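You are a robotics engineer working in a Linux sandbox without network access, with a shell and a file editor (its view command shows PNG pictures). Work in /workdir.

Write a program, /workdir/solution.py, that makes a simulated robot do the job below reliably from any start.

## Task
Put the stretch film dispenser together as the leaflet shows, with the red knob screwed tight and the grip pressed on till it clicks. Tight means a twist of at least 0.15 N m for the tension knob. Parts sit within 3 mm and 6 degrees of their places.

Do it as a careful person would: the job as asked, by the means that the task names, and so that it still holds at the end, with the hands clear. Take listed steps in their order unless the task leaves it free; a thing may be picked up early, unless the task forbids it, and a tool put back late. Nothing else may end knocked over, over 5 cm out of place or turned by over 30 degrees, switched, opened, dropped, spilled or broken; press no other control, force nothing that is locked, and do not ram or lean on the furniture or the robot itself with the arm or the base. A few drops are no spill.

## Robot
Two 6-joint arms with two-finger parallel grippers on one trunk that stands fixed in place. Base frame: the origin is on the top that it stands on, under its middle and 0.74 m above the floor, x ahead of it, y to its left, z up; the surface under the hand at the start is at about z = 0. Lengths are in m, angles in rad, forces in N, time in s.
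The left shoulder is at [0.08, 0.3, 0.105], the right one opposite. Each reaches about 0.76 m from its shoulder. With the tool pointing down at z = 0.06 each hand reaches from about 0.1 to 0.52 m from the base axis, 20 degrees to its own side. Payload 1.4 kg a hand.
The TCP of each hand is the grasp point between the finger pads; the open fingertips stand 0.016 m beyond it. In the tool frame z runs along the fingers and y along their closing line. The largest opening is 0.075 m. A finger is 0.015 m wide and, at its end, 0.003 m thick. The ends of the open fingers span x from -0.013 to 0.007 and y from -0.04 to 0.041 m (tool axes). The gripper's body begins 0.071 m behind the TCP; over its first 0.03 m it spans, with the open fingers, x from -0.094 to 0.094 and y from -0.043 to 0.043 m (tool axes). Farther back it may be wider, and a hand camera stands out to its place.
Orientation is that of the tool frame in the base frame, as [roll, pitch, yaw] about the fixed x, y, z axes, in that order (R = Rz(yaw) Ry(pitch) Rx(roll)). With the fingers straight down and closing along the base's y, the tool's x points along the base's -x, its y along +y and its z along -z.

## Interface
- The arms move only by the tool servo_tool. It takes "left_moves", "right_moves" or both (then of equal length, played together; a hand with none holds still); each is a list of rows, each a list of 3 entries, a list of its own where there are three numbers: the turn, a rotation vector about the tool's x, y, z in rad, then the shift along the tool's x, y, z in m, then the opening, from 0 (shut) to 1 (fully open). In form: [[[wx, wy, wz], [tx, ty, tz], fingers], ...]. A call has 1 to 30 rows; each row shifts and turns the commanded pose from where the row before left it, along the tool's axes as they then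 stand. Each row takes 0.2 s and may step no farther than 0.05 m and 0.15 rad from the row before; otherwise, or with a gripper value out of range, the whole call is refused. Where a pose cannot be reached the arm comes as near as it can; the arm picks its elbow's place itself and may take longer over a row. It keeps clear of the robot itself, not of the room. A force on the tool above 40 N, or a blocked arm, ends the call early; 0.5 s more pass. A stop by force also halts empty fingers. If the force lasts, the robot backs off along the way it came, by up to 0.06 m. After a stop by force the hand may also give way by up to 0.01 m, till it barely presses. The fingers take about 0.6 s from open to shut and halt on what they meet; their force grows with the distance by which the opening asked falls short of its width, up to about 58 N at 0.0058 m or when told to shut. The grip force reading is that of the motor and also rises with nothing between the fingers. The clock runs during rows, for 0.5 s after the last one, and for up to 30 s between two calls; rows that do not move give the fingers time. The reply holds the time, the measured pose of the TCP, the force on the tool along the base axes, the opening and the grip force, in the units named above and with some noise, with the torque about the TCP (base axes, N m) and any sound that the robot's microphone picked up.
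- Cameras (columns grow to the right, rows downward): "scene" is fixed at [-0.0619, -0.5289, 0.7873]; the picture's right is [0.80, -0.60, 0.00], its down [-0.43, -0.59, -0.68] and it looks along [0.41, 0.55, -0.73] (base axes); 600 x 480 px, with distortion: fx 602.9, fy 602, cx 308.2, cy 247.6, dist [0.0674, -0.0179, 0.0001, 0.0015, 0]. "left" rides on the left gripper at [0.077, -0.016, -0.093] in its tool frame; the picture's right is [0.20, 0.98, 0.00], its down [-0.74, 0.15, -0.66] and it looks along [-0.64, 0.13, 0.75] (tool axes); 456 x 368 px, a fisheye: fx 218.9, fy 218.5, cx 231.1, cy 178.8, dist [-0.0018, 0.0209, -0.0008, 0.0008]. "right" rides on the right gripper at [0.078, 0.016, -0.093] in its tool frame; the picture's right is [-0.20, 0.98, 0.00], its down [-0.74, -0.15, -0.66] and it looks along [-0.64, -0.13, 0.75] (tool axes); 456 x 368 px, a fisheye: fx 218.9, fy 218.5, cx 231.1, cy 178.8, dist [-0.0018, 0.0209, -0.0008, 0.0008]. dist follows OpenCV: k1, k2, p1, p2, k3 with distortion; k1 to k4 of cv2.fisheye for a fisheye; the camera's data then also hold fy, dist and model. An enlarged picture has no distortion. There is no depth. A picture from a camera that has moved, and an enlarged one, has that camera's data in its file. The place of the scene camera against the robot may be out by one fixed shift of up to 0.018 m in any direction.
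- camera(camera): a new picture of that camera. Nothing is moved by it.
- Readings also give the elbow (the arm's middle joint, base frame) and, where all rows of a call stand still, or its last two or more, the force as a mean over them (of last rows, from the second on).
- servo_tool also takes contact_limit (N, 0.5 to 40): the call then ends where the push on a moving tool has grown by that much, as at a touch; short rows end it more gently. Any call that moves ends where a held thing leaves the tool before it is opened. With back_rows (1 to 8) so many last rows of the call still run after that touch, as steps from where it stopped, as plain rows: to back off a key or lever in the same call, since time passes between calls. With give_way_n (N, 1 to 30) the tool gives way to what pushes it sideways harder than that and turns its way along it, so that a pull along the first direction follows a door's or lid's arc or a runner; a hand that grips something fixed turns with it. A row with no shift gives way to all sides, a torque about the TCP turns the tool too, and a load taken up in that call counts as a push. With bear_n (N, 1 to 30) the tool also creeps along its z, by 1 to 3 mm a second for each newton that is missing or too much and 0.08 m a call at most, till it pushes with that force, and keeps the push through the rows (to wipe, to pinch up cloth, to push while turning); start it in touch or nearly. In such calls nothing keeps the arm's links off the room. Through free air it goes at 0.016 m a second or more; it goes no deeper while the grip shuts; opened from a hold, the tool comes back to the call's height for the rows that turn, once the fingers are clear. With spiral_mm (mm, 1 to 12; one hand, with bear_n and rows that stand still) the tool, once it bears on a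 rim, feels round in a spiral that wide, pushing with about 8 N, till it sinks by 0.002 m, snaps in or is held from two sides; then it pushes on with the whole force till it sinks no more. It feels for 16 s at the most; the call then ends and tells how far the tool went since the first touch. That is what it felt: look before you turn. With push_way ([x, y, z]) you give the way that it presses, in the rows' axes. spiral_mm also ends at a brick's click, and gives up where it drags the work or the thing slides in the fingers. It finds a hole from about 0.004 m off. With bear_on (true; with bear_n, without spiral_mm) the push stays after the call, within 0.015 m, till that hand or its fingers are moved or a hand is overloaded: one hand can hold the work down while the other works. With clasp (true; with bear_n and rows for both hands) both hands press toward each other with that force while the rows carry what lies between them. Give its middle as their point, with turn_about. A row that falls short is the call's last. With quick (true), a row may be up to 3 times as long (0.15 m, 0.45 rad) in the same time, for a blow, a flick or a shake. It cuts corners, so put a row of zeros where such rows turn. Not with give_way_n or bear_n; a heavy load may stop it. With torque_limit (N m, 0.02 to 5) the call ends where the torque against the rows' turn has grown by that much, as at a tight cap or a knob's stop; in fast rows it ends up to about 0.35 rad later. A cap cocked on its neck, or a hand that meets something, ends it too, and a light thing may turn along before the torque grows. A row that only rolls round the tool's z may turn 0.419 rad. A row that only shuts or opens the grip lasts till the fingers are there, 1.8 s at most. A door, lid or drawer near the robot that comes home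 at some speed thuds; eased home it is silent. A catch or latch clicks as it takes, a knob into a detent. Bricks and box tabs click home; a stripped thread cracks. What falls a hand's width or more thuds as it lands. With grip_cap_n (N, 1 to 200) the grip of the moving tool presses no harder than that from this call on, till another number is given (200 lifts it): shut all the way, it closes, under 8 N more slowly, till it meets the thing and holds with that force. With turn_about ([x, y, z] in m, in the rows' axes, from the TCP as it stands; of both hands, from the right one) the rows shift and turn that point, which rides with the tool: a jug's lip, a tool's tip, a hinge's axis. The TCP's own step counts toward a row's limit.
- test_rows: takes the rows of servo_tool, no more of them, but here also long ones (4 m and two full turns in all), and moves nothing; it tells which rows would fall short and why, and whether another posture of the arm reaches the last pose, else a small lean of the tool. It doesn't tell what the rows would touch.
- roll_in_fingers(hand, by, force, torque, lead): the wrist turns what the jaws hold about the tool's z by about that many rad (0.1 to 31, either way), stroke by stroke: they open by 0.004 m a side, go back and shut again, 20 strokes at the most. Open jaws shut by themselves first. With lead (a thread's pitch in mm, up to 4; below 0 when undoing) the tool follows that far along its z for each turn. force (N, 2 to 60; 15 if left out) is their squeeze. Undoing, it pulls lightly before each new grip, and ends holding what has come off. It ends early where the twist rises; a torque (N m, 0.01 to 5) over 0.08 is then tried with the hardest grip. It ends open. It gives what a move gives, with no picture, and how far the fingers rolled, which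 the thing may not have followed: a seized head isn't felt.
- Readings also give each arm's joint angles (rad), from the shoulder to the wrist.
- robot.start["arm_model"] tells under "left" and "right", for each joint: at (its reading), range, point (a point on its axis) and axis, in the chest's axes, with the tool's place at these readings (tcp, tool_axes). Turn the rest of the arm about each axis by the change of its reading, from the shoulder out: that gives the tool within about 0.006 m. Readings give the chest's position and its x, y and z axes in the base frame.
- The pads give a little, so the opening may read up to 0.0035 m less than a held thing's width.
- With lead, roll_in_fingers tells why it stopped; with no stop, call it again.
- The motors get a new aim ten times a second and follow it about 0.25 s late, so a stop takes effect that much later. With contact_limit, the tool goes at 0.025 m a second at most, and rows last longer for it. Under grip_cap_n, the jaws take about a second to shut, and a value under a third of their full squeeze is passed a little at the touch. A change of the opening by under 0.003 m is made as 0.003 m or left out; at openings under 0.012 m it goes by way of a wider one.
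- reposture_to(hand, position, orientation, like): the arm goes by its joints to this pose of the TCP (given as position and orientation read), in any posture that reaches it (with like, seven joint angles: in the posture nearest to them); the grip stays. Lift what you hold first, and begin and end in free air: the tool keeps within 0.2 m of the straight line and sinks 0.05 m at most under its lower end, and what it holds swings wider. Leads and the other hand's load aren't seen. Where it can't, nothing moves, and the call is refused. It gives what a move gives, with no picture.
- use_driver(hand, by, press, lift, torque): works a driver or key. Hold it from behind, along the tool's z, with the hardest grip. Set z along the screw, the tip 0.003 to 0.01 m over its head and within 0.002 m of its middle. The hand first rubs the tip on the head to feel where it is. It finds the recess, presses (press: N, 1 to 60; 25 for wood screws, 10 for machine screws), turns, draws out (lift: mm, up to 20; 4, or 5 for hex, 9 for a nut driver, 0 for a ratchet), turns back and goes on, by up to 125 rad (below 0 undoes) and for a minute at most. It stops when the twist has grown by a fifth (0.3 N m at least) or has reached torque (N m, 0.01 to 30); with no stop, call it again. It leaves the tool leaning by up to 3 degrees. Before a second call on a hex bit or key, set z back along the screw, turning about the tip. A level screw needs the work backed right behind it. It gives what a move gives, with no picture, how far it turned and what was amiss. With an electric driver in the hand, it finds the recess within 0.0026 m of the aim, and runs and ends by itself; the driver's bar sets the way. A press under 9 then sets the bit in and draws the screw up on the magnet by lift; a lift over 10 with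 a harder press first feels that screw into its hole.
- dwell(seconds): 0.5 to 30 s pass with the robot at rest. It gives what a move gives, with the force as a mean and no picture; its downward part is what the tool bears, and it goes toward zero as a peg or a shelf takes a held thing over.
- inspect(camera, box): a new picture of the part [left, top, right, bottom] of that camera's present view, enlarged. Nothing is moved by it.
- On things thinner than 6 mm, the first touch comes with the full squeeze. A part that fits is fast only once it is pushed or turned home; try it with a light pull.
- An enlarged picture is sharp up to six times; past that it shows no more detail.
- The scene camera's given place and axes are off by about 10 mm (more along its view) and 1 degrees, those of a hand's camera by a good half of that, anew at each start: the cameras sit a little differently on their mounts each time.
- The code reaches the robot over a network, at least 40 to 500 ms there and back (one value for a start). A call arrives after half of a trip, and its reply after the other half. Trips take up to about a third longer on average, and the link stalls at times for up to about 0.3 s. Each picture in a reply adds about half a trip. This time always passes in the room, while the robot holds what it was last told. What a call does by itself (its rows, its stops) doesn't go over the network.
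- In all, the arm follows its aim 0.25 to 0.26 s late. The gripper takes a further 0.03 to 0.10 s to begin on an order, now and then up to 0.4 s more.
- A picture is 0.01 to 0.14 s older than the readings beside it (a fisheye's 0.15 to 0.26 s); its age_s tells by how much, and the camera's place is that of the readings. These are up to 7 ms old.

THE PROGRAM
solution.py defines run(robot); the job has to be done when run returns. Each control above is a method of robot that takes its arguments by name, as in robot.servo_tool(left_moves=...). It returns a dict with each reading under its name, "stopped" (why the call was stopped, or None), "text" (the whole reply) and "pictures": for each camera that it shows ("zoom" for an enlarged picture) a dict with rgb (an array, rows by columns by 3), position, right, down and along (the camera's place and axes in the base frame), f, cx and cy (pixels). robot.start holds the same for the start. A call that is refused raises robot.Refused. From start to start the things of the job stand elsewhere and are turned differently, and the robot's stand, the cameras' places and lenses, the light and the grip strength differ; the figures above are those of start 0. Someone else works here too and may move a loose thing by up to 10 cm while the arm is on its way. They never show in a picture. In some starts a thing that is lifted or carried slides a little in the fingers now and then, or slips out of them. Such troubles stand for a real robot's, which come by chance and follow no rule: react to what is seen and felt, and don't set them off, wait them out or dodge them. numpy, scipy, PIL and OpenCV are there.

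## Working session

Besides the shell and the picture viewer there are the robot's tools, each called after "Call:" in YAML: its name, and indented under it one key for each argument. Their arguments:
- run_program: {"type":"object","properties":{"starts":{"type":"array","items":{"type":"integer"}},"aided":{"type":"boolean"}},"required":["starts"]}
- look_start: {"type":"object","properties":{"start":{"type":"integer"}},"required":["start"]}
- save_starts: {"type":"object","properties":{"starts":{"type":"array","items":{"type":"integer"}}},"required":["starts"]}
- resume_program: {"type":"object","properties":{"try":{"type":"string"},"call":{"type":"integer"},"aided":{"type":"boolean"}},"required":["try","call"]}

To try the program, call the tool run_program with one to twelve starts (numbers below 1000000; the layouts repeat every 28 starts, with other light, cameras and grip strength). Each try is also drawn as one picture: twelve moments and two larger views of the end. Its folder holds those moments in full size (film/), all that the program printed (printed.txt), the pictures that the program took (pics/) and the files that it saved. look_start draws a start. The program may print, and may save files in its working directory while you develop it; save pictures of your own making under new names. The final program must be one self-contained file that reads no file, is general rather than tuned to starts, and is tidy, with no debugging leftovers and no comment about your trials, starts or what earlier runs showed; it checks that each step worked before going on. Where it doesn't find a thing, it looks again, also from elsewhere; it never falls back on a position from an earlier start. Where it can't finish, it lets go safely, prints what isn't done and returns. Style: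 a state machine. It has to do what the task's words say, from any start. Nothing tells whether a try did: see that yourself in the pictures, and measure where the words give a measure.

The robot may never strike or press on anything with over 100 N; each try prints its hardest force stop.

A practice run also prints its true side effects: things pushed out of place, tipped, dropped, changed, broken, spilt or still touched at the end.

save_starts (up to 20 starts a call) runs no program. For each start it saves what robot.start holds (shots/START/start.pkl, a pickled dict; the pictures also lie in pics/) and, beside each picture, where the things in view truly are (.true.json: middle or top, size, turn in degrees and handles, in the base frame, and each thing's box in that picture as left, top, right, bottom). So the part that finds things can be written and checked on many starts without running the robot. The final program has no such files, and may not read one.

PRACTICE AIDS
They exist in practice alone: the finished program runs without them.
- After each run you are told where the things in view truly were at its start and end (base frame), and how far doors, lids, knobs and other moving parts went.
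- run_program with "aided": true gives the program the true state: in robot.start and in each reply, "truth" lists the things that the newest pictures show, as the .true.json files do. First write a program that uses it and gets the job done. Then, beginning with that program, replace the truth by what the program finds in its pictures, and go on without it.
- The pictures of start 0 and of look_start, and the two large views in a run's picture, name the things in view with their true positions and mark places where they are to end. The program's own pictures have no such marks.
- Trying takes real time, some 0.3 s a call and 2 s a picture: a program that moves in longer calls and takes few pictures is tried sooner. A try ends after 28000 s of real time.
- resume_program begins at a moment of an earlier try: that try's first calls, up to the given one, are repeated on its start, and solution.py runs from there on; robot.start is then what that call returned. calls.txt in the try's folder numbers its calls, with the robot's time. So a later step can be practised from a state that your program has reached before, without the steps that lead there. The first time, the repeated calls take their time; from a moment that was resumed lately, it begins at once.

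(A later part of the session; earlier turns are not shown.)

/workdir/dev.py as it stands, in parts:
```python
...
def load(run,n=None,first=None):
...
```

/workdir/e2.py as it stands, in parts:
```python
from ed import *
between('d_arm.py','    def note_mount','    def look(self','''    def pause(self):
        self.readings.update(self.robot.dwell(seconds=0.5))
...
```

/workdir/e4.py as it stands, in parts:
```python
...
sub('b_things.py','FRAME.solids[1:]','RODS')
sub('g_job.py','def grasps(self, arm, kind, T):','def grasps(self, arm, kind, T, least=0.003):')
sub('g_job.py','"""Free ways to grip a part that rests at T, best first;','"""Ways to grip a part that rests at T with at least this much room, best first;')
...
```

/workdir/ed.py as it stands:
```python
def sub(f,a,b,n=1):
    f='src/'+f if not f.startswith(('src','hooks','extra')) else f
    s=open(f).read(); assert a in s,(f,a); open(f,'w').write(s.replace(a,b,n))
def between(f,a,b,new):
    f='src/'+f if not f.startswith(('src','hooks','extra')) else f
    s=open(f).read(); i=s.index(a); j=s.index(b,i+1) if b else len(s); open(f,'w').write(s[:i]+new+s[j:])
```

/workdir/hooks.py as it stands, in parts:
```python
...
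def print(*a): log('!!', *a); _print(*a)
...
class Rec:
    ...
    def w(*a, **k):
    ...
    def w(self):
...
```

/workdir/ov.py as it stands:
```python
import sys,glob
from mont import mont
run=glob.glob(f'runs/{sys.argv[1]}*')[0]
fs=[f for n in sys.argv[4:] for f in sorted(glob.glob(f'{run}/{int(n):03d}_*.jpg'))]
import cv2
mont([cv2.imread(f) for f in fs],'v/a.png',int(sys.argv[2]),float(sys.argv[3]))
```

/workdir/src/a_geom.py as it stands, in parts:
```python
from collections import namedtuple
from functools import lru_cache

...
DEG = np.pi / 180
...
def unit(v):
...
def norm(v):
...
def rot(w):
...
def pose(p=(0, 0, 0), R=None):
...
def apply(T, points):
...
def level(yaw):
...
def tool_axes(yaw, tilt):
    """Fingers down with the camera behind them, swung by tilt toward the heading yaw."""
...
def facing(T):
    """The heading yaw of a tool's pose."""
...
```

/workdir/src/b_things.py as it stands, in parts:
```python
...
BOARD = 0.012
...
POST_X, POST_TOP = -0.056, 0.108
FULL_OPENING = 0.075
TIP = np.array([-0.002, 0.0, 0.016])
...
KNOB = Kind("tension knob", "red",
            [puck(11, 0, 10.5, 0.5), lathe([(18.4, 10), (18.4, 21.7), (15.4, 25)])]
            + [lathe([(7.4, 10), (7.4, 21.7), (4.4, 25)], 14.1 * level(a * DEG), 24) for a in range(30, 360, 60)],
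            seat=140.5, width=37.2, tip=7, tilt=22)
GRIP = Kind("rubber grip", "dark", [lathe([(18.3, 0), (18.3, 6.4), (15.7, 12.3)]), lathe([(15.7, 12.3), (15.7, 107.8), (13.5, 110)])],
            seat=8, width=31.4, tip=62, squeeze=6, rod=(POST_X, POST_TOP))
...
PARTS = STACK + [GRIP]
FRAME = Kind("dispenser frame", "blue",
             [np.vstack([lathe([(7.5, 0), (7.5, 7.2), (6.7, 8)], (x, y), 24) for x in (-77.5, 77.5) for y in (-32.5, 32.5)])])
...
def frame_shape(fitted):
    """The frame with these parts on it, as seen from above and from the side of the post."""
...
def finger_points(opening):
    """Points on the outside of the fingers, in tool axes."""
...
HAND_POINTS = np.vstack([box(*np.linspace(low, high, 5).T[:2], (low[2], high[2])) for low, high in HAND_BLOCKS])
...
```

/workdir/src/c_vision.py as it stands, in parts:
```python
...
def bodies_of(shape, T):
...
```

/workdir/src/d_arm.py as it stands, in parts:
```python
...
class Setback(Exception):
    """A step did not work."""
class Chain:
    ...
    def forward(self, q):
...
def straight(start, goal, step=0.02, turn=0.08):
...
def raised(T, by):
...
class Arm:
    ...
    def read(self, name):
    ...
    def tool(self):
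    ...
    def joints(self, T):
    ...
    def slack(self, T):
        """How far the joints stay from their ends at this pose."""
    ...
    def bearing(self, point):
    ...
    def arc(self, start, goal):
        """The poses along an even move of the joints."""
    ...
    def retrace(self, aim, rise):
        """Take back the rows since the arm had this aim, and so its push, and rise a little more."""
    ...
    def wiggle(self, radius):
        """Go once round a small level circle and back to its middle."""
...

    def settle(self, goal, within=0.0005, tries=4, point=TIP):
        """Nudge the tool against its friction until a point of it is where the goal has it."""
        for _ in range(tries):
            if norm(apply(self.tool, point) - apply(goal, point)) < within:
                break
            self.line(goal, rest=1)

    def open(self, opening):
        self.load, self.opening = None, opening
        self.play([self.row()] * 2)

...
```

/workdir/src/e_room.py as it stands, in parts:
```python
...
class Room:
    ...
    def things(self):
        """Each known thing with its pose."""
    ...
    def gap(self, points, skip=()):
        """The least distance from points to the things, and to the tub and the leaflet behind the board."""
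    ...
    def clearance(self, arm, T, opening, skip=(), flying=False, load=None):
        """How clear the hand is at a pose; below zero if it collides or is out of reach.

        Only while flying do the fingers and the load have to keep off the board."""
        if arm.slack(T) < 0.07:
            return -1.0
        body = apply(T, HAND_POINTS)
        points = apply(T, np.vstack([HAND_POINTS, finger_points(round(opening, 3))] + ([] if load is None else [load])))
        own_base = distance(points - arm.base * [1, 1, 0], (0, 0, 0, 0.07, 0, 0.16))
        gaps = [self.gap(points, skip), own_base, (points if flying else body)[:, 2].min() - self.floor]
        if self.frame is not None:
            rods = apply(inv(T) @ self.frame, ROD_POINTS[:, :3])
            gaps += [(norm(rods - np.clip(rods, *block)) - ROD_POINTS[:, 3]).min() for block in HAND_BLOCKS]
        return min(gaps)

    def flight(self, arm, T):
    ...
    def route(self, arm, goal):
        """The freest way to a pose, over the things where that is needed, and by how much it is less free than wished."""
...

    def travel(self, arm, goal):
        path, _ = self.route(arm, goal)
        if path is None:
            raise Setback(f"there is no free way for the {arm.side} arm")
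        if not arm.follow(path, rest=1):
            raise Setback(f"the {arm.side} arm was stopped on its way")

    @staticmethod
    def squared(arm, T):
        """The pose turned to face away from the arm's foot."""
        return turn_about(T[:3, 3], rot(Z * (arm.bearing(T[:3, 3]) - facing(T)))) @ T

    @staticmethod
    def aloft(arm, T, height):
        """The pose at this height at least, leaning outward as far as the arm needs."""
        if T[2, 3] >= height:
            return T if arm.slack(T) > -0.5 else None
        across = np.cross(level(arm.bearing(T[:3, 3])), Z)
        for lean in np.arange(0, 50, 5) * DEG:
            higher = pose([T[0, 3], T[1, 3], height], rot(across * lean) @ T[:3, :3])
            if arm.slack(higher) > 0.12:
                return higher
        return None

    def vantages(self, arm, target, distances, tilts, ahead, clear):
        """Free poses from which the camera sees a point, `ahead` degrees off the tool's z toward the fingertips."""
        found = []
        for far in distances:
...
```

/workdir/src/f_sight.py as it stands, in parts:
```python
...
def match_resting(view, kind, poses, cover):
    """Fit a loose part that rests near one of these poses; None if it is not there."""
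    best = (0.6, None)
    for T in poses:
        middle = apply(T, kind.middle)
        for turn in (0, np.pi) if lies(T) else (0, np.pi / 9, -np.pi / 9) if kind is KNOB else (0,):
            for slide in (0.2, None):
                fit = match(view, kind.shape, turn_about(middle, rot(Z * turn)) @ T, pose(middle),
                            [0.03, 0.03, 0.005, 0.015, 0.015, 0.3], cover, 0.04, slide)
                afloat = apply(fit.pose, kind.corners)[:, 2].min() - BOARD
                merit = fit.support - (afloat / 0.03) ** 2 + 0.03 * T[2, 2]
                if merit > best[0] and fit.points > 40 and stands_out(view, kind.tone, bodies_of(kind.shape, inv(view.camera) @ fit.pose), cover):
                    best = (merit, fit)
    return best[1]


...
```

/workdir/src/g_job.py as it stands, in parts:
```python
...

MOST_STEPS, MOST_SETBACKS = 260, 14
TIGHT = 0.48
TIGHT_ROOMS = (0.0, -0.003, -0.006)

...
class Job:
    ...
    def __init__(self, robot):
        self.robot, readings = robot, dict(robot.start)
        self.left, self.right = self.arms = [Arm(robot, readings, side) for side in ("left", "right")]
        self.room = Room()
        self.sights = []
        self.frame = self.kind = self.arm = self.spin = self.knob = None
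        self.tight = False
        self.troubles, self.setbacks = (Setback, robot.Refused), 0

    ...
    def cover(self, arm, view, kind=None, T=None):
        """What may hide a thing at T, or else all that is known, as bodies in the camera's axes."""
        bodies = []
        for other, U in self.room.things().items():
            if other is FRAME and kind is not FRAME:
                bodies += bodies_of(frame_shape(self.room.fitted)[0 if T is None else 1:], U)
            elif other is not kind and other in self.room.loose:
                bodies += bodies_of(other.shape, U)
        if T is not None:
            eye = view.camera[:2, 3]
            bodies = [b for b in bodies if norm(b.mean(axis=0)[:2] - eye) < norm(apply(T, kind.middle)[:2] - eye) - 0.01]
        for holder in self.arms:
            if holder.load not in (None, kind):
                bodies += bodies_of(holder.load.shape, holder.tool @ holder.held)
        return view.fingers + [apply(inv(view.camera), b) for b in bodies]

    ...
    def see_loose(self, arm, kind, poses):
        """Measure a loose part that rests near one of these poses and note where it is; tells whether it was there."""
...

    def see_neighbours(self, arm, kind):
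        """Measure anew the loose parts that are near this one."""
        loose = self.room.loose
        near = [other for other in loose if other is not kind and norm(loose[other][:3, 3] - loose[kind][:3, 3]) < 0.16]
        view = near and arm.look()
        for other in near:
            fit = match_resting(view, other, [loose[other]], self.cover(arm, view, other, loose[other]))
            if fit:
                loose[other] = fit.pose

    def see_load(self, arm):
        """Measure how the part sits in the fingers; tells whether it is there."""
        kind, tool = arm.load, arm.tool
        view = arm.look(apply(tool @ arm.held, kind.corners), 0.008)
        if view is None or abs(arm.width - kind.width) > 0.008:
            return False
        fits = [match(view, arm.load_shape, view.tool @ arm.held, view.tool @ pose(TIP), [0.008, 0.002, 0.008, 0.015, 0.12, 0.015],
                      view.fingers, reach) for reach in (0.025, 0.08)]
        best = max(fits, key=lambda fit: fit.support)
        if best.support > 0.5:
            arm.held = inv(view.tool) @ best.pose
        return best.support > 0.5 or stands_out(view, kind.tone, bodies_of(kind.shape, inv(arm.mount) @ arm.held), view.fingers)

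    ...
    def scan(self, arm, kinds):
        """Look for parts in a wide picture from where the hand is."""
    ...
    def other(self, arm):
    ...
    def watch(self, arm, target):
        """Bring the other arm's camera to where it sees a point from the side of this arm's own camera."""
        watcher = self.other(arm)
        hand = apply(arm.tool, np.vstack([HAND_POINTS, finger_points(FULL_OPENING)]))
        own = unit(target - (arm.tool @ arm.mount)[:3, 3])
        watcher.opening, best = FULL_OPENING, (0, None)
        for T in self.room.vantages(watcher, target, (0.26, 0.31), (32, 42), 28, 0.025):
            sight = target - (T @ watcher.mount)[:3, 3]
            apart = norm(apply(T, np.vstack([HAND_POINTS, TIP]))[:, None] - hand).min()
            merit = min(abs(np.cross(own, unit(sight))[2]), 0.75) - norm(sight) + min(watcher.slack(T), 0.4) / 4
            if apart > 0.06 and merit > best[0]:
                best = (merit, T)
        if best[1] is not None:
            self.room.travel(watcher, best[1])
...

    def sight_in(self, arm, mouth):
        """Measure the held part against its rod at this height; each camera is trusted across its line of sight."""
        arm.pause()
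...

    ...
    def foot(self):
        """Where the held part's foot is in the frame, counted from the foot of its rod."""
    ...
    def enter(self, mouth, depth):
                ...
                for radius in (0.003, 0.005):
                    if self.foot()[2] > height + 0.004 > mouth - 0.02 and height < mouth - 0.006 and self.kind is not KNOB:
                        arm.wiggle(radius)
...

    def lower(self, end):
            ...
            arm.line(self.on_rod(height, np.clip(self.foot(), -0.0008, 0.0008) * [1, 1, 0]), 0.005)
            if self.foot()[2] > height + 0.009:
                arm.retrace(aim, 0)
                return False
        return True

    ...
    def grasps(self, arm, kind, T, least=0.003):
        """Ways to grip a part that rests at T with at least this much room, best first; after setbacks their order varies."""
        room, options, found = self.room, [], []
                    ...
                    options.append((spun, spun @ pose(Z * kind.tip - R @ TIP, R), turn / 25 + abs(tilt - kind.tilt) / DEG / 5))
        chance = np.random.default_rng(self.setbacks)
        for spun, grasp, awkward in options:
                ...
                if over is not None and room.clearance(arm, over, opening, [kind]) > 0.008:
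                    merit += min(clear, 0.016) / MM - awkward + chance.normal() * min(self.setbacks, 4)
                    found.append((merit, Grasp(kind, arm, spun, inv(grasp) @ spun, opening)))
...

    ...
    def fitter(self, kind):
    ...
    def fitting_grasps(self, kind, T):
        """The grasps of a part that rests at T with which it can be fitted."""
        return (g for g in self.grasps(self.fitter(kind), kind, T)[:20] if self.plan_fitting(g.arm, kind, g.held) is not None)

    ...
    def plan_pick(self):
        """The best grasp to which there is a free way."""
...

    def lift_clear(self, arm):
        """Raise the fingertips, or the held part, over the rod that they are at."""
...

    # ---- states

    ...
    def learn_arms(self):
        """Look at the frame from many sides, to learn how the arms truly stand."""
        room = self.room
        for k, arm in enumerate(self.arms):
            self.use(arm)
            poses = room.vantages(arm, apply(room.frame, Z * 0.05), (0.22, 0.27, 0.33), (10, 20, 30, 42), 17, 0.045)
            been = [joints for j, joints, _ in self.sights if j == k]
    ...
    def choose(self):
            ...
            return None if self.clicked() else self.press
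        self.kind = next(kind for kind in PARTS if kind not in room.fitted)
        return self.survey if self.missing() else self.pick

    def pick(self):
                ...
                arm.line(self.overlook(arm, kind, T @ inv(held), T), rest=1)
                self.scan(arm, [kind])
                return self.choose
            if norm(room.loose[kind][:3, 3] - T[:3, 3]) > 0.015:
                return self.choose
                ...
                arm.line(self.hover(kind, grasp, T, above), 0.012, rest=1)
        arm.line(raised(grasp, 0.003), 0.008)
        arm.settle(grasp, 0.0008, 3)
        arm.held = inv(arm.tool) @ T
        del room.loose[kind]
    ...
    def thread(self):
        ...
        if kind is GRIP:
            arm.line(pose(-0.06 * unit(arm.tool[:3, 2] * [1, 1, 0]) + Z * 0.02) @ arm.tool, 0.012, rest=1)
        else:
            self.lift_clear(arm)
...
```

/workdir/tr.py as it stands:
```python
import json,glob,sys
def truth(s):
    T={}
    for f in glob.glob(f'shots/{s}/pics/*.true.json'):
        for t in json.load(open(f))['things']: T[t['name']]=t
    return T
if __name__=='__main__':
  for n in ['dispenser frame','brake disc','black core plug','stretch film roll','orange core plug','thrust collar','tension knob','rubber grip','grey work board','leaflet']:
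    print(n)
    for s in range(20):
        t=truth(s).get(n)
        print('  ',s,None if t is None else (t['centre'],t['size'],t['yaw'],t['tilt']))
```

```bash
cd /workdir && cat > t2.py <<'E'
from dev import *
job,D=load('017_start11',568); arm=job.right; room=job.room
T=arm.tool; print('tool',T[:3,3],'z',T[:3,2],'x',T[:3,0],'slack',arm.slack(T),'flight',room.flight(arm,T),'q',arm.joints(T)*57.3); print(arm.chain.range.T*57.3)
yaw=arm.outward*25*DEG; home=pose(arm.base*[1,1,0]+.24*level(yaw)+Z*.26,tool_axes(yaw,28*DEG))
for h,sq in [(h,False) for h in np.r_[0,np.arange(.08,.33,.04)]]+[(h,True) for h in (.16,.2,.24,.28)]:
    up=room.aloft(arm,room.squared(arm,T) if sq else T,h); over=room.aloft(arm,home,h)
    if up is None or over is None: print(round(h,2),sq,'none'); continue
    join=arm.arc if sq else lambda a,b:[] if a is b else straight(a,b,.025)
    path=join(T,up)+arm.arc(up,over)+join(over,home); print(round(h,2),sq,np.array([room.flight(arm,U) for U in path])[:14]*1e3)
job,D=load('017_start8',452); arm=job.right; room=job.room; w=job.left
target=apply(room.frame,[POST_X,0,POST_TOP+.015]); hand=apply(arm.tool,np.vstack([HAND_POINTS,finger_points(FULL_OPENING)])); own=unit(target-(arm.tool@arm.mount)[:3,3])
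print('base',w.base,'target',target*1e3,'own',own)
for dist,tilts,ahead in (((.26,.31),(32,42),28),((.18,.22,.26,.31),(0,10,20,32,42),28),((.18,.22,.26,.31),(0,10,20,32,42),10),((.18,.22,.26,.31),(-10,0,10,20,32,42),45)):
    V=room.vantages(w,target,dist,tilts,ahead,.025); out=[]
    for T in V:
        sight=target-(T@w.mount)[:3,3]; apart=norm(apply(T,np.vstack([HAND_POINTS,TIP]))[:,None]-hand).min()
        out.append((round(min(abs(np.cross(own,unit(sight))[2]),.75),2),round(apart,3),round(norm(sight),2),round(w.slack(T),2),unit(sight).round(2).tolist()))
    print(ahead,len(V),[tuple(map(str,o)) for o in sorted([o for o in out if o[1]>.05],reverse=True)[:3]])
E
python3 t2.py 2>&1 | cut -c1-330
```

```text
tool [0.2 0.1 0.1] z [ 1.  -0.1 -0.2] x [ 0.2 -0.   1. ] slack 0.021029029259046705 flight -1.0 q [ 91.   47.7  82.6  86.8 166.8 -53.6]
[[-148.  -88.    2.  -88.    2. -118.]
 [ 173.  118.  175.   88.  178.  118.]]
0.0 False [-1000. -1000. -1000. -1000. -1000. -1000. -1000. -1000. -1000. -1000. -1000. -1000. -1000. -1000.]
0.08 False [-1000. -1000. -1000. -1000. -1000. -1000. -1000. -1000. -1000. -1000. -1000. -1000. -1000. -1000.]
0.12 False none
0.16 False none
0.2 False none
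0.24 False none
0.28 False none
0.32 False none
0.16 True none
0.2 True none
0.24 True none
0.28 True none
base [0.1 0.3 0.1] target [267.5 223.1 135. ] own [0.6 0.8 0. ]
28 0 []
28 20 []
10 14 []
45 25 []
```

```bash
cd /workdir && cat > t2.py <<'E'
from dev import *
np.set_printoptions(precision=2)
job,D=load('017_start8',458); arm=job.right; room=job.room; w=job.left
target=apply(room.frame,[POST_X,0,POST_TOP+.015]); hand=apply(arm.tool,np.vstack([HAND_POINTS,finger_points(FULL_OPENING)])); own=unit(target-(arm.tool@arm.mount)[:3,3])
print('base',w.base,'target',target,'own',own,'tool',arm.tool[:3],'watcher',w.tool[:3,3])
for ahead in (28,15,5):
    V=room.vantages(w,target,(.2,.26,.31,.36),(-10,0,10,20,32,42),ahead,.025); out=[]
    for T in V:
        sight=target-(T@w.mount)[:3,3]; apart=norm(apply(T,np.vstack([HAND_POINTS,TIP]))[:,None]-hand).min()
        out.append(np.r_[min(abs(np.cross(own,unit(sight))[2]),.75),apart,norm(sight),w.slack(T),unit(sight),T[:3,3],np.degrees([facing(T),np.arccos(-T[2,2])])])
    out=np.array(out); print(ahead,len(V)); 
    if len(V): o=out[out[:,1]>.04]; print(o[np.argsort(-o[:,0])][:4]); print('maxapart',out[:,1].max())
E
python3 t2.py 2>&1 | cut -c1-230
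```

```text
base [0.06 0.3  0.06] target [0.27 0.22 0.14] own [0.59 0.79 0.16] tool [[ 0.01 -0.92  0.4   0.27]
 [ 0.03  0.4   0.92  0.22]
 [-1.    0.    0.03  0.2 ]] watcher [0.28 0.4  0.26]
28 11
[]
maxapart 0.031132628728435082
15 9
[]
maxapart 0.03247938916326699
5 8
[[  0.72   0.04   0.2    0.29   0.6   -0.42  -0.68   0.26   0.25   0.26 -35.34  42.  ]
 [  0.7    0.05   0.2    0.16   0.47  -0.56  -0.68   0.27   0.25   0.26 -50.34  42.  ]]
maxapart 0.050663300287272284
```

```bash
cd /workdir && python3 - <<'E'
from ed import *
between('e_room.py','    def vantages(','\n\n\n','''    def vantages(self, arm, target, distances, tilts, ahead, clear, rolls=(0,)):
        """Free poses from which the camera sees a point, `ahead` degrees off the tool's z toward the fingertips."""
        found, line = [], rot(-Y * ahead * DEG) @ Z
        for far, tilt, roll in product(distances, tilts, rolls):
            for turn in range(-60 - abs(roll), 61 + abs(roll), 15):
                R = tool_axes(arm.bearing(target) + turn * DEG, tilt * DEG) @ rot(line * roll * DEG)
                T = pose(target - R @ (far * line + arm.mount[:3, 3]), R)
                if arm.slack(T) > 0.15 and self.flight(arm, T) > clear:
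                    found.append(T)
        return found''') if '\n\n\n' in open('src/e_room.py').read().split('def vantages(')[1] else print('no')
E
tail -c 600 src/e_room.py | cat -A | tail -5 | cut -c1-80; sed -i 's/^from functools import lru_cache$/from functools import lru_cache\nfrom itertools import product/' src/a_geom.py
cat > t2.py <<'E'
from dev import *
np.set_printoptions(precision=2)
for run,n in (('017_start8',458),('017_start11',548),('017_start2',456),('017_start8',70),('017_start11',70)):
  job,D=load(run,n); arm=job.arm; room=job.room; w=job.other(arm); k=arm.load
  if k is None: print('noload'); continue
  target=apply(room.frame,[k.rod_x,0,k.rod_top+.015]); hand=apply(arm.tool,np.vstack([HAND_POINTS,finger_points(FULL_OPENING)])); own=unit(target-(arm.tool@arm.mount)[:3,3])
  print(run,k.name,'target',target,'own',own,'x',arm.tool[:3,0])
  for rolls in ((0,),(0,-30,30,-60,60)):
    t=time.time(); V=room.vantages(w,target,(.26,.31),(22,32,42),28,.025,rolls); out=[]
    for T in V:
        sight=target-(T@w.mount)[:3,3]; apart=norm(apply(T,np.vstack([HAND_POINTS,TIP]))[:,None]-hand).min(); c=min(abs(np.cross(own,unit(sight))[2]),.75)
        out.append(np.r_[c-norm(sight)+min(w.slack(T),.4)/4,c,apart,norm(sight),w.slack(T),unit(sight),T[:3,3],np.degrees([facing(T),np.arccos(-T[2,2])])])
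    out=np.array(out).reshape(-1,13); o=out[out[:,2]>.06]; print(len(V),round(time.time()-t,1),o[np.argsort(-o[:,0])][:2])
E
python3 t2.py 2>&1 | cut -c1-200
```

```text
                if arm.slack(T) > 0.15 and self.flight(arm, T) > clear:$
                    found.append(T)$
        return found$
$
$
017_start8 rubber grip target [0.27 0.22 0.14] own [0.59 0.79 0.16] x [ 0.01  0.03 -1.  ]
0 0.0 []
1 0.1 []
017_start11 rubber grip target [0.28 0.06 0.14] own [ 0.47 -0.01 -0.88] x [ 0.19 -0.03  0.98]
12 0.1 []
74 0.5 [[   0.21    0.43    0.07    0.31    0.39    0.22   -0.91   -0.34    0.24    0.22    0.22 -107.     58.5 ]
 [   0.18    0.43    0.08    0.31    0.25    0.22   -0.91   -0.34    0.25    0.23    0.22  -87.53   46.84]]
017_start2 rubber grip target [0.27 0.11 0.14] own [0.6  0.78 0.16] x [ 0.02  0.03 -1.  ]
6 0.0 [[  0.58   0.75   0.07   0.26   0.36   0.71  -0.62  -0.34   0.19   0.21   0.21 -40.98  42.  ]
 [  0.55   0.75   0.08   0.26   0.24   0.53  -0.78  -0.34   0.22   0.23   0.21 -55.98  42.  ]]
33 0.2 [[  0.59   0.75   0.07   0.26   0.44   0.53  -0.78  -0.34   0.21   0.22   0.21 -67.15  46.84]
 [  0.59   0.75   0.07   0.26   0.38   0.85  -0.16  -0.5    0.15   0.17   0.2   29.92  49.85]]
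017_start8 brake disc target [0.37 0.23 0.18] own [ 0.89 -0.09 -0.45] x [-0.81  0.2  -0.55]
6 0.0 [[ 0.54  0.75  0.1   0.31  0.43  0.47  0.81 -0.34  0.3   0.06  0.27 59.91 42.  ]
 [ 0.52  0.75  0.1   0.31  0.3   0.24  0.91 -0.34  0.34  0.05  0.27 74.91 42.  ]]
75 0.3 [[  0.59   0.75   0.06   0.26   0.8    0.     0.94  -0.34   0.36   0.1    0.26 120.55  58.5 ]
 [  0.59   0.75   0.06   0.26   0.58   0.47   0.81  -0.34   0.32   0.1    0.24  48.74  46.84]]
017_start11 brake disc target [0.38 0.06 0.18] own [ 0.7  -0.48 -0.52] x [-0.64  0.54 -0.55]
10 0.1 [[ 0.58  0.74  0.06  0.26  0.49  0.78  0.52 -0.34  0.27 -0.02  0.25 33.57 42.  ]
 [ 0.54  0.75  0.11  0.31  0.43  0.62  0.7  -0.34  0.27 -0.08  0.27 48.57 42.  ]]
92 0.5 [[ 0.59  0.75  0.07  0.26  0.68  0.42  0.84 -0.34  0.32 -0.06  0.25 74.74 46.84]
 [ 0.59  0.75  0.07  0.26  0.6   0.62  0.7  -0.34  0.29 -0.04  0.25 59.74 46.84]]
```

```bash
cd /workdir && cat > t2.py <<'E'
from dev import *
np.set_printoptions(precision=2)
job,D=load('017_start8',458); arm=job.arm; room=job.room; w=job.other(arm); k=arm.load
target=apply(room.frame,[k.rod_x,0,k.rod_top+.015]); hand=apply(arm.tool,np.vstack([HAND_POINTS,finger_points(FULL_OPENING)])); own=unit(target-(arm.tool@arm.mount)[:3,3])
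rng=np.random.default_rng(0); lo,hi=w.chain.range.T; out=[]; t=time.time(); w.opening=.075
for _ in range(150000):
    q=rng.uniform(lo+.15,hi-.15); q[0]=rng.uniform(-1,1.6); T=w.chain.forward(q)
    if not .12<T[2,3]<.4: continue
    C=T@w.mount; sight=target-C[:3,3]
    if not .15<norm(sight)<.36: continue
    s=unit(sight)@T[:3,:3]; ahead=np.degrees(np.arctan2(-s[0],s[2])); aside=np.degrees(np.arcsin(s[1]))
    if not (5<ahead<32 and abs(aside)<25): continue
    apart=norm(apply(T,np.vstack([HAND_POINTS,TIP]))[:,None]-hand).min()
    if apart<.06 or w.slack(T)<.14 or room.flight(w,T)<.025: continue
    out.append(np.r_[abs(np.cross(own,unit(sight))[2]),apart,norm(sight),unit(sight),T[:3,3],ahead,aside,np.degrees(q)])
out=np.array(out); print(len(out),time.time()-t); np.set_printoptions(precision=2,linewidth=200); print(out[np.argsort(-np.minimum(out[:,0],.75)+out[:,2])][:10])
E
python3 t2.py 2>&1 | cut -c1-200
```

```text
11 15.845392227172852
[[  0.87   0.07   0.16   0.45  -0.87  -0.19   0.31   0.31   0.15  19.08 -23.15 -28.24 -11.96 116.66  63.95  39.77 -43.73]
 [  0.88   0.06   0.16   0.44  -0.9    0.03   0.28   0.31   0.19  17.25 -22.45 -45.57 -37.48 136.13  57.02  12.48 -74.04]
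 [  0.93   0.09   0.18   0.57  -0.81   0.15   0.28   0.33   0.15  16.07 -20.97 -51.11 -13.32 130.25  74.41  14.74 -77.76]
 [  0.81   0.1    0.21   0.33  -0.94  -0.12   0.3    0.35   0.14  31.41 -24.31 -32.73  -3.44 108.69  78.26  45.08 -69.83]
 [  0.93   0.06   0.22   0.78  -0.53  -0.34   0.22   0.32   0.2   25.47 -13.03 -31.43 -43.61 119.38  74.77  56.52 -40.55]
 [  0.74   0.06   0.26   0.49  -0.61  -0.63   0.21   0.28   0.3   14.33 -20.85  22.28 -61.22 113.48  65.97  88.58 -65.65]
 [  0.72   0.07   0.28   0.45  -0.62  -0.64   0.2    0.3    0.28  26.58 -10.    34.24 -57.97 111.29  76.96 103.08 -70.87]
 [  0.57   0.07   0.17   0.41  -0.43  -0.81   0.3    0.3    0.2    5.92  17.23 -34.26  -8.66 111.73  74.84  36.44   6.55]
 [  0.61   0.09   0.23   0.25  -0.7   -0.67   0.3    0.31   0.26  21.22 -24.38  -4.81 -21.31  93.59  77.02  73.6  -58.68]
 [  0.56   0.09   0.24   0.23  -0.64  -0.73   0.29   0.28   0.31   6.83 -24.69  -6.7  -28.03  91.13  77.3   60.83 -68.13]]
```

```bash
cd /workdir && python3 - <<'E'
from ed import *
between('e_room.py','    def vantages(','\n\n\n','''    def vantages(self, arm, target, distances, tilts, sights, clear):
        """Free poses from which the camera sees a point; each sight is in degrees off the tool's z, toward the fingertips and aside."""
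        found = []
        for far, tilt, (ahead, aside), turn in product(distances, tilts, sights, range(-60, 61, 15)):
            R = tool_axes(arm.bearing(target) + turn * DEG, tilt * DEG)
            T = pose(target - R @ (far * rot(-Y * ahead * DEG) @ rot(X * aside * DEG) @ Z + arm.mount[:3, 3]), R)
            if arm.slack(T) > 0.15 and self.flight(arm, T) > clear:
                found.append(T)
        return found''')
E
cat > t2.py <<'E'
from dev import *
np.set_printoptions(precision=2)
for run,n in (('017_start8',458),('017_start11',548),('017_start2',456),('017_start8',70),('017_start11',70)):
  job,D=load(run,n); arm=job.arm; room=job.room; w=job.other(arm); k=arm.load
  target=apply(room.frame,[k.rod_x,0,k.rod_top+.015]); hand=apply(arm.tool,np.vstack([HAND_POINTS,finger_points(FULL_OPENING)])); own=unit(target-(arm.tool@arm.mount)[:3,3])
  print(run,k.name,'target',target,'own',own,'x',arm.tool[:3,0])
  for sights in (list(product((28,14),(0,-18,18,-35,35))),):
    t=time.time(); V=room.vantages(w,target,(.21,.26,.31),(22,32,42,55),sights,.025); out=[]
    for T in V:
        sight=target-(T@w.mount)[:3,3]; apart=norm(apply(T,np.vstack([HAND_POINTS,TIP]))[:,None]-hand).min(); c=min(abs(np.cross(own,unit(sight))[2]),.75)
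        s=unit(sight)@T[:3,:3]; ahead=np.degrees(np.arctan2(-s[0],s[2])); aside=np.degrees(np.arcsin(s[1]))
        out.append(np.r_[c-norm(sight)+min(w.slack(T),.4)/4-abs(aside)/300,c,apart,norm(sight),w.slack(T),unit(sight),T[:3,3],np.degrees([facing(T),np.arccos(-T[2,2])]),ahead,aside])
    out=np.array(out).reshape(-1,15); o=out[out[:,2]>.06]; print(len(V),round(time.time()-t,1),o[np.argsort(-o[:,0])][:3])
E
python3 t2.py 2>&1 | cut -c1-200
```

```text
017_start8 rubber grip target [0.27 0.22 0.14] own [0.59 0.79 0.16] x [ 0.01  0.03 -1.  ]
175 0.9 [[  0.58   0.75   0.06   0.21   0.43   0.86  -0.39  -0.34   0.21   0.31   0.22  -5.34  55.    14.   -18.  ]
 [  0.57   0.75   0.06   0.21   0.37   0.73  -0.6   -0.33   0.24   0.32   0.19 -20.34  42.    28.   -18.  ]
 [  0.57   0.75   0.06   0.21   0.34   0.76  -0.38  -0.53   0.23   0.31   0.23  -5.34  42.    14.   -18.  ]]
017_start11 rubber grip target [0.28 0.06 0.14] own [ 0.47 -0.01 -0.88] x [ 0.19 -0.03  0.98]
427 1.7 [[  0.3    0.47   0.06   0.21   0.69  -0.08  -0.99  -0.12   0.34   0.15   0.16 -76.36  55.    28.   -18.  ]
 [  0.27   0.44   0.07   0.21   0.39  -0.33  -0.94  -0.12   0.36   0.13   0.16 -91.36  55.    28.   -18.  ]
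 [  0.25   0.47   0.1    0.26   0.44  -0.08  -0.99  -0.12   0.35   0.2    0.17 -76.36  55.    28.   -18.  ]]
017_start2 rubber grip target [0.27 0.11 0.14] own [0.6  0.78 0.16] x [ 0.02  0.03 -1.  ]
325 1.4 [[  0.64   0.75   0.06   0.21   0.44   0.32  -0.94  -0.12   0.26   0.21   0.17 -70.98  55.    28.    -0.  ]
 [  0.59   0.75   0.07   0.26   0.44   0.7   -0.61  -0.36   0.19   0.21   0.24 -40.98  55.    14.     0.  ]
 [  0.58   0.75   0.09   0.21   0.69   0.27  -0.96  -0.12   0.3    0.23   0.17 -55.98  55.    28.   -18.  ]]
017_start8 brake disc target [0.37 0.23 0.18] own [ 0.89 -0.09 -0.45] x [-0.81  0.2  -0.55]
189 0.8 [[ 0.59  0.75  0.07  0.26  0.93  0.26  0.96 -0.12  0.35  0.09  0.22 74.91 55.   28.    0.  ]
 [ 0.59  0.75  0.07  0.26  0.66  0.    0.99 -0.12  0.39  0.09  0.22 89.91 55.   28.    0.  ]
 [ 0.59  0.75  0.08  0.26  1.02  0.5   0.86 -0.12  0.31  0.09  0.22 59.91 55.   28.    0.  ]]
017_start11 brake disc target [0.38 0.06 0.18] own [ 0.7  -0.48 -0.52] x [-0.64  0.54 -0.55]
330 1.4 [[ 0.59  0.75  0.07  0.26  0.68  0.2   0.97 -0.12  0.36 -0.08  0.22 78.57 55.   28.   -0.  ]
 [ 0.59  0.75  0.09  0.26  0.91  0.83  0.55 -0.12  0.26 -0.03  0.22 33.57 55.   28.   -0.  ]
 [ 0.59  0.75  0.08  0.26  0.9   0.44  0.89 -0.12  0.32 -0.07  0.22 63.57 55.   28.    0.  ]]
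```

```bash
cd /workdir && python3 cl.py 017_start11 "== thread rubber" 7 | cut -c1-400 | head -20; grep -h "54[5-9]_\|55[0-3]_" runs/017_start11/log.txt | cut -c1-200 | head -8; python3 ov.py 017_start11 3 0.7 547 548 549 550 551 552
```

```text
== thread rubber grip right call 541 cpu 87 |542r travel z224.4 F(-0.8,-4.6,-1.5) T0.06 |543r travel z218.9 F(-0.4,-0.6,-1.1) T0.0 |544l travel z213.5 F(0.0,1.1,0.4) T0.02 (-55.8,1.,122. F-0.1)
548_see_frame NO 0.74 n60 {'blue': 0.68, 'steel': 0.84} right shift at tip [-0.7 -4.5 -1. ] tilt [0. 0.2] err [14.3 -4.3 -1. ] tti
 fused [-53.5 3. 121.6] [-0.2 -1.3] middle [-53.7 1.7 176.6] truly [-55. 2. 177.] 1 (-55.1,0.2,119.1 F-1.5) (-55.9,-0.8,116.6 F0.0) (-55.4,0.8,109.6 F-1.3) (-56.3,0.6,108.9 F-1.5) (-56.,-0.2,104.7 F-1.5) (-56.7,-0.1,102.8 F0.2) (-56.5,-0.1,102. F0.8) (-56.3,-0.2,93.4 F-0.8) (-55.8,0.3,76.5 F-0.6) (-56.2,0.5,71.8 F0.4) (-55.7,0.8,52.9 F1.1) (-55.9,0.3,37.4 F-0.4) (-56.,1.3,31. F0.7) |565r open z109
== check_seat rubber grip right call 566 cpu 89
568_see_fitted ok 0.78 n141 left rubber grip 0.4 [0.269, 0.065, 0.077] 0
== choose rubber grip right call 568 cpu 90
== press rubber grip right call 568 cpu 90
547_see_load ok 0.84 n126  right rubber grip held [-61.4  -0.3  14.4] axis [79.1  0.1] err [14.2 -1.4 -0.2] ttilt 1
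548_see_frame NO 0.74 n60 {'blue': 0.68, 'steel': 0.84} right shift at tip [-0.7 -4.5 -1. ] tilt [0.  0.2] err [14.3 -4.3 -1. ] ttilt 0
549_see_rod ok 0.90 n84  right shift at tip [-3.2 -2.3 -0.1]
550_see_frame ok 0.82 n388 {'steel': 0.95, 'blue': 0.84, 'orange': 1.0, 'dark': 0.59, 'red': 0.59, 'green': 0.72, 'brass': 0.95, 'brown': 1.0} left shift at tip [ 1.  -0.   1.1] tilt [ 0.1 -0. ] err [
551_see_from_side ok 0.85 n128  own [-52.6   3.2 121.9] [-0.  -0.3] side [-55.    3.7 121.6] [ 0.4 -2.4]
```

View /workdir/v/a.png

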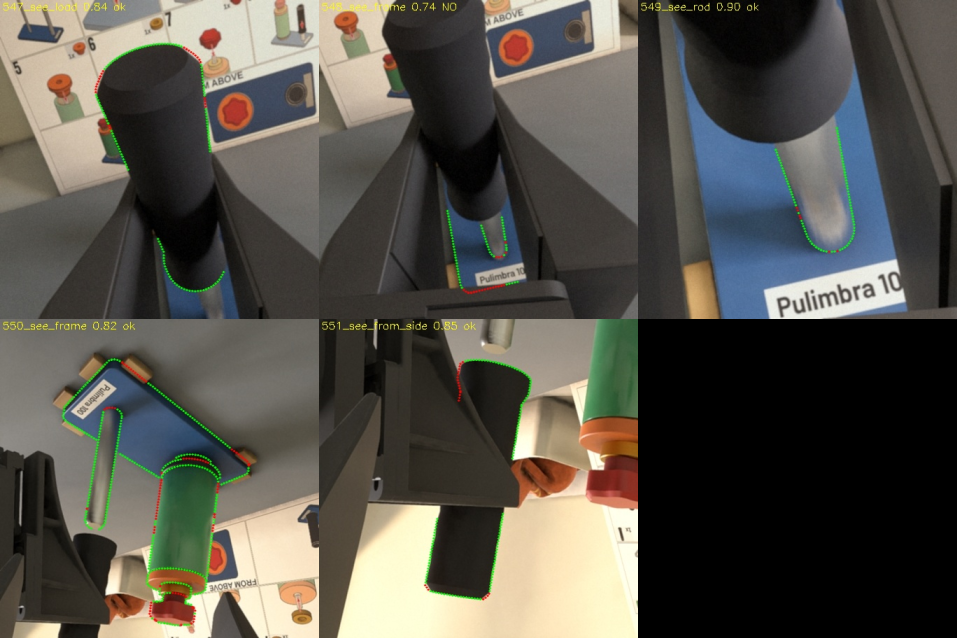

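```bash
cd /workdir && python3 - <<'E'
from ed import *
# table level
sub('f_sight.py','''                afloat = apply(fit.pose, kind.corners)[:, 2].min() - BOARD
                merit = fit.support - (afloat / 0.03) ** 2''','''                lowest = apply(fit.pose, kind.corners)[:, 2].min()
                merit = fit.support - ((lowest - np.clip(lowest, 0, BOARD)) / 0.03) ** 2''')
sub('f_sight.py','Fit a loose part that rests near one of these poses; None','Fit a loose part that rests on the board or the table near one of these poses; None')
# cover
sub('g_job.py','if norm(b.mean(axis=0)[:2] - eye) < norm(apply(T, kind.middle)[:2] - eye) - 0.01]','if norm(b[:, :2] - eye).min() < norm(apply(T, kind.middle)[:2] - eye) - 0.02]')
# neighbours
between('g_job.py','    def see_neighbours','    def see_load','''    def see_neighbours(self, arm, kind):
        """Measure anew the loose parts that are near this one."""
        loose = self.room.loose
        for other in [other for other in loose if other is not kind]:
            if norm(apply(loose[other], other.middle) - apply(loose[kind], kind.middle)) < 0.15:
                self.see_loose(arm, other, [loose[other]])

''')
# slack as a gap, leaning both ways
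sub('e_room.py','''        if arm.slack(T) < 0.07:
            return -1.0
''','''        slack = arm.slack(T)
        if slack < 0:
            return -1.0
''')
sub('e_room.py','gaps = [self.gap(points, skip), own_base, (points','gaps = [self.gap(points, skip), own_base, slack - 0.07, (points')
between('e_room.py','    @staticmethod\n    def aloft','    def vantages','''    @staticmethod
    def aloft(arm, T, height):
        """The pose at this height at least, leaning as far as the arm needs."""
        if T[2, 3] >= height:
            return T if arm.slack(T) > -0.5 else None
        across = np.cross(level(arm.bearing(T[:3, 3])), Z)
        for lean in np.r_[0:50:5, -5:-35:-5] * DEG:
            higher = pose([T[0, 3], T[1, 3], height], rot(across * lean) @ T[:3, :3])
            if arm.slack(higher) > 0.12:
                return higher
        return None

''')
between('g_job.py','        watcher.opening, best = FULL','    def sight_in','''        watcher.opening = FULL_OPENING
        for choice in (((0.26, 0.31), (32, 42), [(28, 0)]), ((0.21, 0.26), (22, 32, 42, 55), product((28, 14), (0, -18, 18)))):
            best = (0, None)
            for T in self.room.vantages(watcher, target, *choice, 0.025):
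                sight = target - (T @ watcher.mount)[:3, 3]
                apart = norm(apply(T, np.vstack([HAND_POINTS, TIP]))[:, None] - hand).min()
                merit = min(abs(np.cross(own, unit(sight))[2]), 0.75) - norm(sight) + min(watcher.slack(T), 0.4) / 4
                if apart > 0.06 and merit > best[0]:
                    best = (merit, T)
            if best[1] is not None:
                return self.room.travel(watcher, best[1])

''')
sub('g_job.py','(10, 20, 30, 42), 17, 0.045)','(10, 20, 30, 42), [(17, 0)], 0.045)')
sub('g_job.py',' and height < mouth - 0.006 and self.kind is not KNOB:',' and height < mouth - 0.006:')
sub('g_job.py','''            if self.foot()[2] > height + 0.009:
                arm.retrace''','''            if self.foot()[2] > height + 0.009:
                arm.wiggle(0.004)
            if self.foot()[2] > height + 0.009:
                arm.retrace''')
# descent onto a part
between('d_arm.py','    def settle','    def open','''    def come_down(self, goal):
        """Lower the fingertips to a pose, nudging them against the arm's friction; backs off if they meet something."""
        aim = self.aim
        self.line(raised(goal, 0.003), 0.008)
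        for _ in range(3):
            if 0.0008 < norm(apply(self.tool, TIP) - apply(goal, TIP)) < 0.012:
                self.line(goal, rest=1)
        if apply(self.tool, TIP)[2] > apply(goal, TIP)[2] + 0.003:
            self.retrace(aim, 0.005)
            raise Setback(f"something is in the way of the {self.side} fingers")

''')
sub('g_job.py','''        arm.line(raised(grasp, 0.003), 0.008)
        arm.settle(grasp, 0.0008, 3)
''','''        arm.come_down(grasp)
''')
sub('g_job.py','''        return (g for g in self.grasps(self.fitter(kind), kind, T)[:20] if''','''        arm = self.fitter(kind)
        near = norm((apply(T, kind.middle) - arm.base)[:2]) < FAR
        return (g for g in (self.grasps(arm, kind, T)[:20] if near else []) if''')
sub('g_job.py','TIGHT_ROOMS = ','FAR = 0.58\nTIGHT_ROOMS = ')
sub('g_job.py','MOST_STEPS, MOST_SETBACKS = 260, 14','MOST_STEPS, MOST_SETBACKS = 300, 20')
sub('g_job.py','''                self.scan(arm, [kind])
                return self.choose
''','''                self.scan(arm, [kind])
                raise Setback(f"the {kind.name} was not seen where it had been")
''')
sub('g_job.py','''            arm.line(pose(-0.06 * unit(arm.tool[:3, 2] * [1, 1, 0]) + Z * 0.02) @ arm.tool, 0.012, rest=1)
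''','''            self.rise_from(arm, pose(-0.06 * unit(arm.tool[:3, 2] * [1, 1, 0])) @ arm.tool, 0.02)
''')
between('g_job.py','    def lift_clear','    # ---- states','''    def rise_from(self, arm, T, rise):
        """Go to a place above this pose, leaning and drawing in as far as the arm needs."""
        for inward in np.arange(0, 0.1, 0.015):
            goal = self.room.aloft(arm, pose(-inward * level(arm.bearing(T[:3, 3]))) @ T, T[2, 3] + rise)
            if goal is not None:
                return arm.line(goal, 0.012, rest=1)

    def lift_clear(self, arm):
        """Raise the fingertips, or the held part, over the rod that they are at."""
        low = apply(arm.tool, [TIP] if arm.load is None else apply(arm.held, arm.load.corners))[:, 2].min()
        near = self.room.frame is not None and self.room.gap(arm.tool[None, :3, 3], self.room.loose) < 0.04
        rise = max(0.035, BOARD + self.kind.rod_top + 0.02 - low) if near else 0.05
        if near and arm.load:
            arm.line(raised(arm.tool, rise), 0.012, rest=1)
        else:
            self.rise_from(arm, arm.tool, rise)

''')
E
grep -n "vantages\|settle\|\.watch(" src/*.py hooks.py *.py | grep -v "^solution\|^t2" | cut -c1-140; cat plan_test.py | head -50
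```

```text
src/e_room.py:106:    def vantages(self, arm, target, distances, tilts, sights, clear):
src/g_job.py:194:            for T in self.room.vantages(watcher, target, *choice, 0.025):
src/g_job.py:478:            poses = room.vantages(arm, apply(room.frame, Z * 0.05), (0.22, 0.27, 0.33), (10, 20, 30, 42), [(17, 0)], 0.045)
src/g_job.py:564:        self.watch(arm, apply(room.frame, [kind.rod_x, 0, top + 0.015]))
e1.py:27:sub('d_arm.py','''    def settle(self''','''    def retrace(self, aim, rise):
e1.py:32:    def settle(self''')
e2.py:9:sub('d_arm.py','''    def settle(self''','''    def wiggle(self, radius):
e2.py:14:    def settle(self''')
e3.py:2:between('e_room.py','    def travel(','    def vantages','''    def route(self, arm, goal):
off1.py:11:    for y in(.12,.38): print(len(room.vantages(arm,np.array([.35,y*arm.outward,BOARD]),(.34,.3,.38))))
off1.py:13:for arm in job.arms: print(len(room.vantages(arm, apply(room.frame, Z * 0.05), (0.27, 0.22, 0.33), 0.045)))
from dev import *
from tr import truth
import sys
def setup(s):
    class R: start=pickle.load(open(f'shots/{s}/start.pkl','rb')); Refused=KeyError
    job=Job(R); T=truth(s); room=job.room; room.floor=BOARD
    fy=T[FRAME.name]['centre'][1]
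    job.frame=room.frame=pose([.325,fy,BOARD])
    for k in PARTS:
        t=T.get(k.name)
        if t is None: print('unseen',k.name); continue
        rest=resting_poses(k)[0]; c=np.array(t['centre'])*[1,1,0]
        room.loose[k]=pose(c,rot(Z*(t['yaw']*DEG if k is not GRIP else s*1.1)))@rest
    for a in job.arms: put(a,pose(a.base*[1,1,0]+.24*level(a.outward*25*DEG)+Z*.26,tool_axes(a.outward*25*DEG,28*DEG)))
    return job
def put(a,T): a.readings[a.side+'_position']=T[:3,3]; a.readings[a.side+'_orientation']=Rotation.from_matrix(T[:3,:3]).as_euler('xyz')
if __name__=='__main__':
  for s in map(int,sys.argv[1:]) if sys.argv[1:] else range(20):
    job=setup(s); room=job.room; out=[]; t0=time.time()
    try:
        for kind in PARTS:
            job.kind=kind
            for it in range(5):
                if kind not in room.loose: break
                k,arm,T,held,op=job.plan_pick(); del room.loose[k]; arm.held=held
                cl=room.clearance(arm,T@inv(held),op)
                direct=k is kind and arm is job.fitter(k) and job.plan_fitting(arm,k,held) is not None
                out.append(f'{k.name.split()[0][:3]}{arm.side[0].upper()}{cl*1e3:.0f}'+('' if direct else '>'))
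                if not direct: room.loose[k]=job.plan_relay(arm,k)
            room.fitted.append(kind)
    except Setback as e: out.append(str(e))
    print(s,round(room.frame[1,3],3),' '.join(out),f'{time.time()-t0:.0f}s')
```

```bash
cd /workdir && python3 - <<'E'
from ed import *
between('g_job.py','        bodies = []\n        for other, U in self.room.things()','        for holder in','''        def in_front(points, by):
            eye = view.camera[:2, 3]
            return T is None or norm(points[..., :2] - eye).min() < norm(apply(T, kind.middle)[:2] - eye) - by

        bodies = [body for other, U in self.room.loose.items() if other is not kind
                  for body in bodies_of(other.shape, U) if in_front(body, 0.02)]
        if self.room.frame is not None and kind is not FRAME:
            standing = frame_shape(self.room.fitted)[0 if T is None else 1:]
            bodies += [body for body in bodies_of(standing, self.room.frame) if in_front(body.mean(axis=0), 0.01)]
''')
sub('g_job.py','default_rng(self.setbacks)','default_rng(self.picks)')
sub('g_job.py','chance.normal() * min(self.setbacks, 4)','chance.normal() * np.clip(self.picks - 2, 0, 4)')
sub('g_job.py','best first; after setbacks their order varies.','best first; after failed picks their order varies.')
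sub('g_job.py','self.troubles, self.setbacks = (Setback, robot.Refused), 0','self.troubles, self.setbacks, self.picks = (Setback, robot.Refused), 0, 0')
sub('g_job.py','''        self.kind = next(kind for kind in PARTS if kind not in room.fitted)
''','''        kind = next(kind for kind in PARTS if kind not in room.fitted)
        self.kind, self.picks = kind, self.picks * (kind is self.kind)
''')
sub('g_job.py','''        room = self.room
        kind, arm, T, held, opening = self.plan_pick()''','''        room = self.room
        self.picks += 1
        kind, arm, T, held, opening = self.plan_pick()''')
E
python3 plan_test.py 2>&1 | cut -c1-160; cat > t2.py <<'E'
from dev import *
job,D=load('017_start11',565); arm=job.right; room=job.room
from plan_test import put
arm.load=None; arm.opening=GRIP.opening
T=pose(-0.06*unit(arm.tool[:3,2]*[1,1,0]))@arm.tool; G=room.aloft(arm,T,T[2,3]+.02); print(arm.slack(arm.tool),arm.slack(T),G[:3],[round(room.flight(arm,U)*1e3) for U in straight(arm.tool,G,.012)])
job,D=load('017_start11',568); arm=job.right; room=job.room
yaw=arm.outward*25*DEG; home=pose(arm.base*[1,1,0]+.24*level(yaw)+Z*.26,tool_axes(yaw,28*DEG)); p,l=room.route(arm,home); print(p and len(p),l)
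E
python3 t2.py
```

```text
0 0.115 braL16 blaL16 strL84 oraR16> oraL68 thrL9 tenR24> tenL25 rubR47 7s
1 0.115 braL16 blaL26 strL78 oraR20> oraL49 thrL19 tenR22> tenL25 rubR6 7s
2 0.115 braL21 blaL26 strL98 oraR33> oraL49 thrL20 tenR68> tenL25 rubR82 7s
3 0.115 braL9 blaL20 thrR19> strL99 oraR12> oraL26 thrL49 tenR28> tenL25 rubR44 11s
4 0.115 braL10 blaL40 strL65 oraR19> oraL48 thrL22 tenR28> tenL25 rubR82 9s
5 0.115 braL21 blaL32 thrR19> strL69 oraR26> oraL26 thrL49 tenR14> tenL25 rubR82 10s
6 0.165 braL11 blaL21 strL60 oraR25> oraL49 thrL23 rubR19> tenR8> tenL40 rubR82 7s
7 0.065 braL16 blaL16 strL97 oraR17> oraL33 thrR16> thrL33 tenR14> tenL55 rubR44 9s
8 0.215 braL32 blaL8 strL101 oraL18 thrL17 tenR22> tenL42 rubR80 4s
9 0.115 braL18 blaL17 thrR20> strL82 oraR31> oraL26 thrL49 tenR25> tenL25 rubR52 9s
10 0.115 braL16 blaL21 strL85 oraR30> oraL49 thrL36 tenR37> tenL25 rubR13 7s
11 0.065 braL35 blaL16 thrR3> strL88 oraR16> oraL24 thrL33 tenR45> tenL55 rubR23> rubR75 8s
12 0.115 braL27 blaL34 strL67 oraL67 thrL20 tenR44> tenL25 rubR17> rubR82 4s
13 0.215 braL16 blaL23 strL58 oraL16 thrL61 tenR12> tenL42 rubR56 4s
14 0.115 braL21 blaL16 strL96 oraR25> oraL68 thrL8 tenR24> tenL25 rubR75 6s
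15 0.115 braL8> braL39 blaL53 strL88 oraR33> oraL52 thrL32 tenR29> tenL25 rubR12 9s
16 0.065 braL18 blaL19 strL98 oraR28> oraL33 thrL13 tenR15> tenL55 rubR82 8s
17 0.115 braL10 blaL26 strL72 oraR18> oraL49 thrL17 tenL54 rubR40 6s
18 0.115 braL7 blaL19 thrR22> strL84 oraR16> oraL26 thrL49 tenL54 rubR21 8s
19 0.115 braL21 blaL21 strL88 oraL28 thrL28 tenL54 rubR25 3sTraceback (most recent call last):
  File "/workdir/t2.py", line 5, in <module>
    T=pose(-0.06*unit(arm.tool[:3,2]*[1,1,0]))@arm.tool; G=room.aloft(arm,T,T[2,3]+.02); print(arm.slack(arm.tool),arm.slack(T),G[:3],[round(room.flight(arm,U)*1e3) for U in straight(arm.tool,G,.012)])
                                                                                                                                ~^^^^
TypeError: 'NoneType' object is not subscriptable
```

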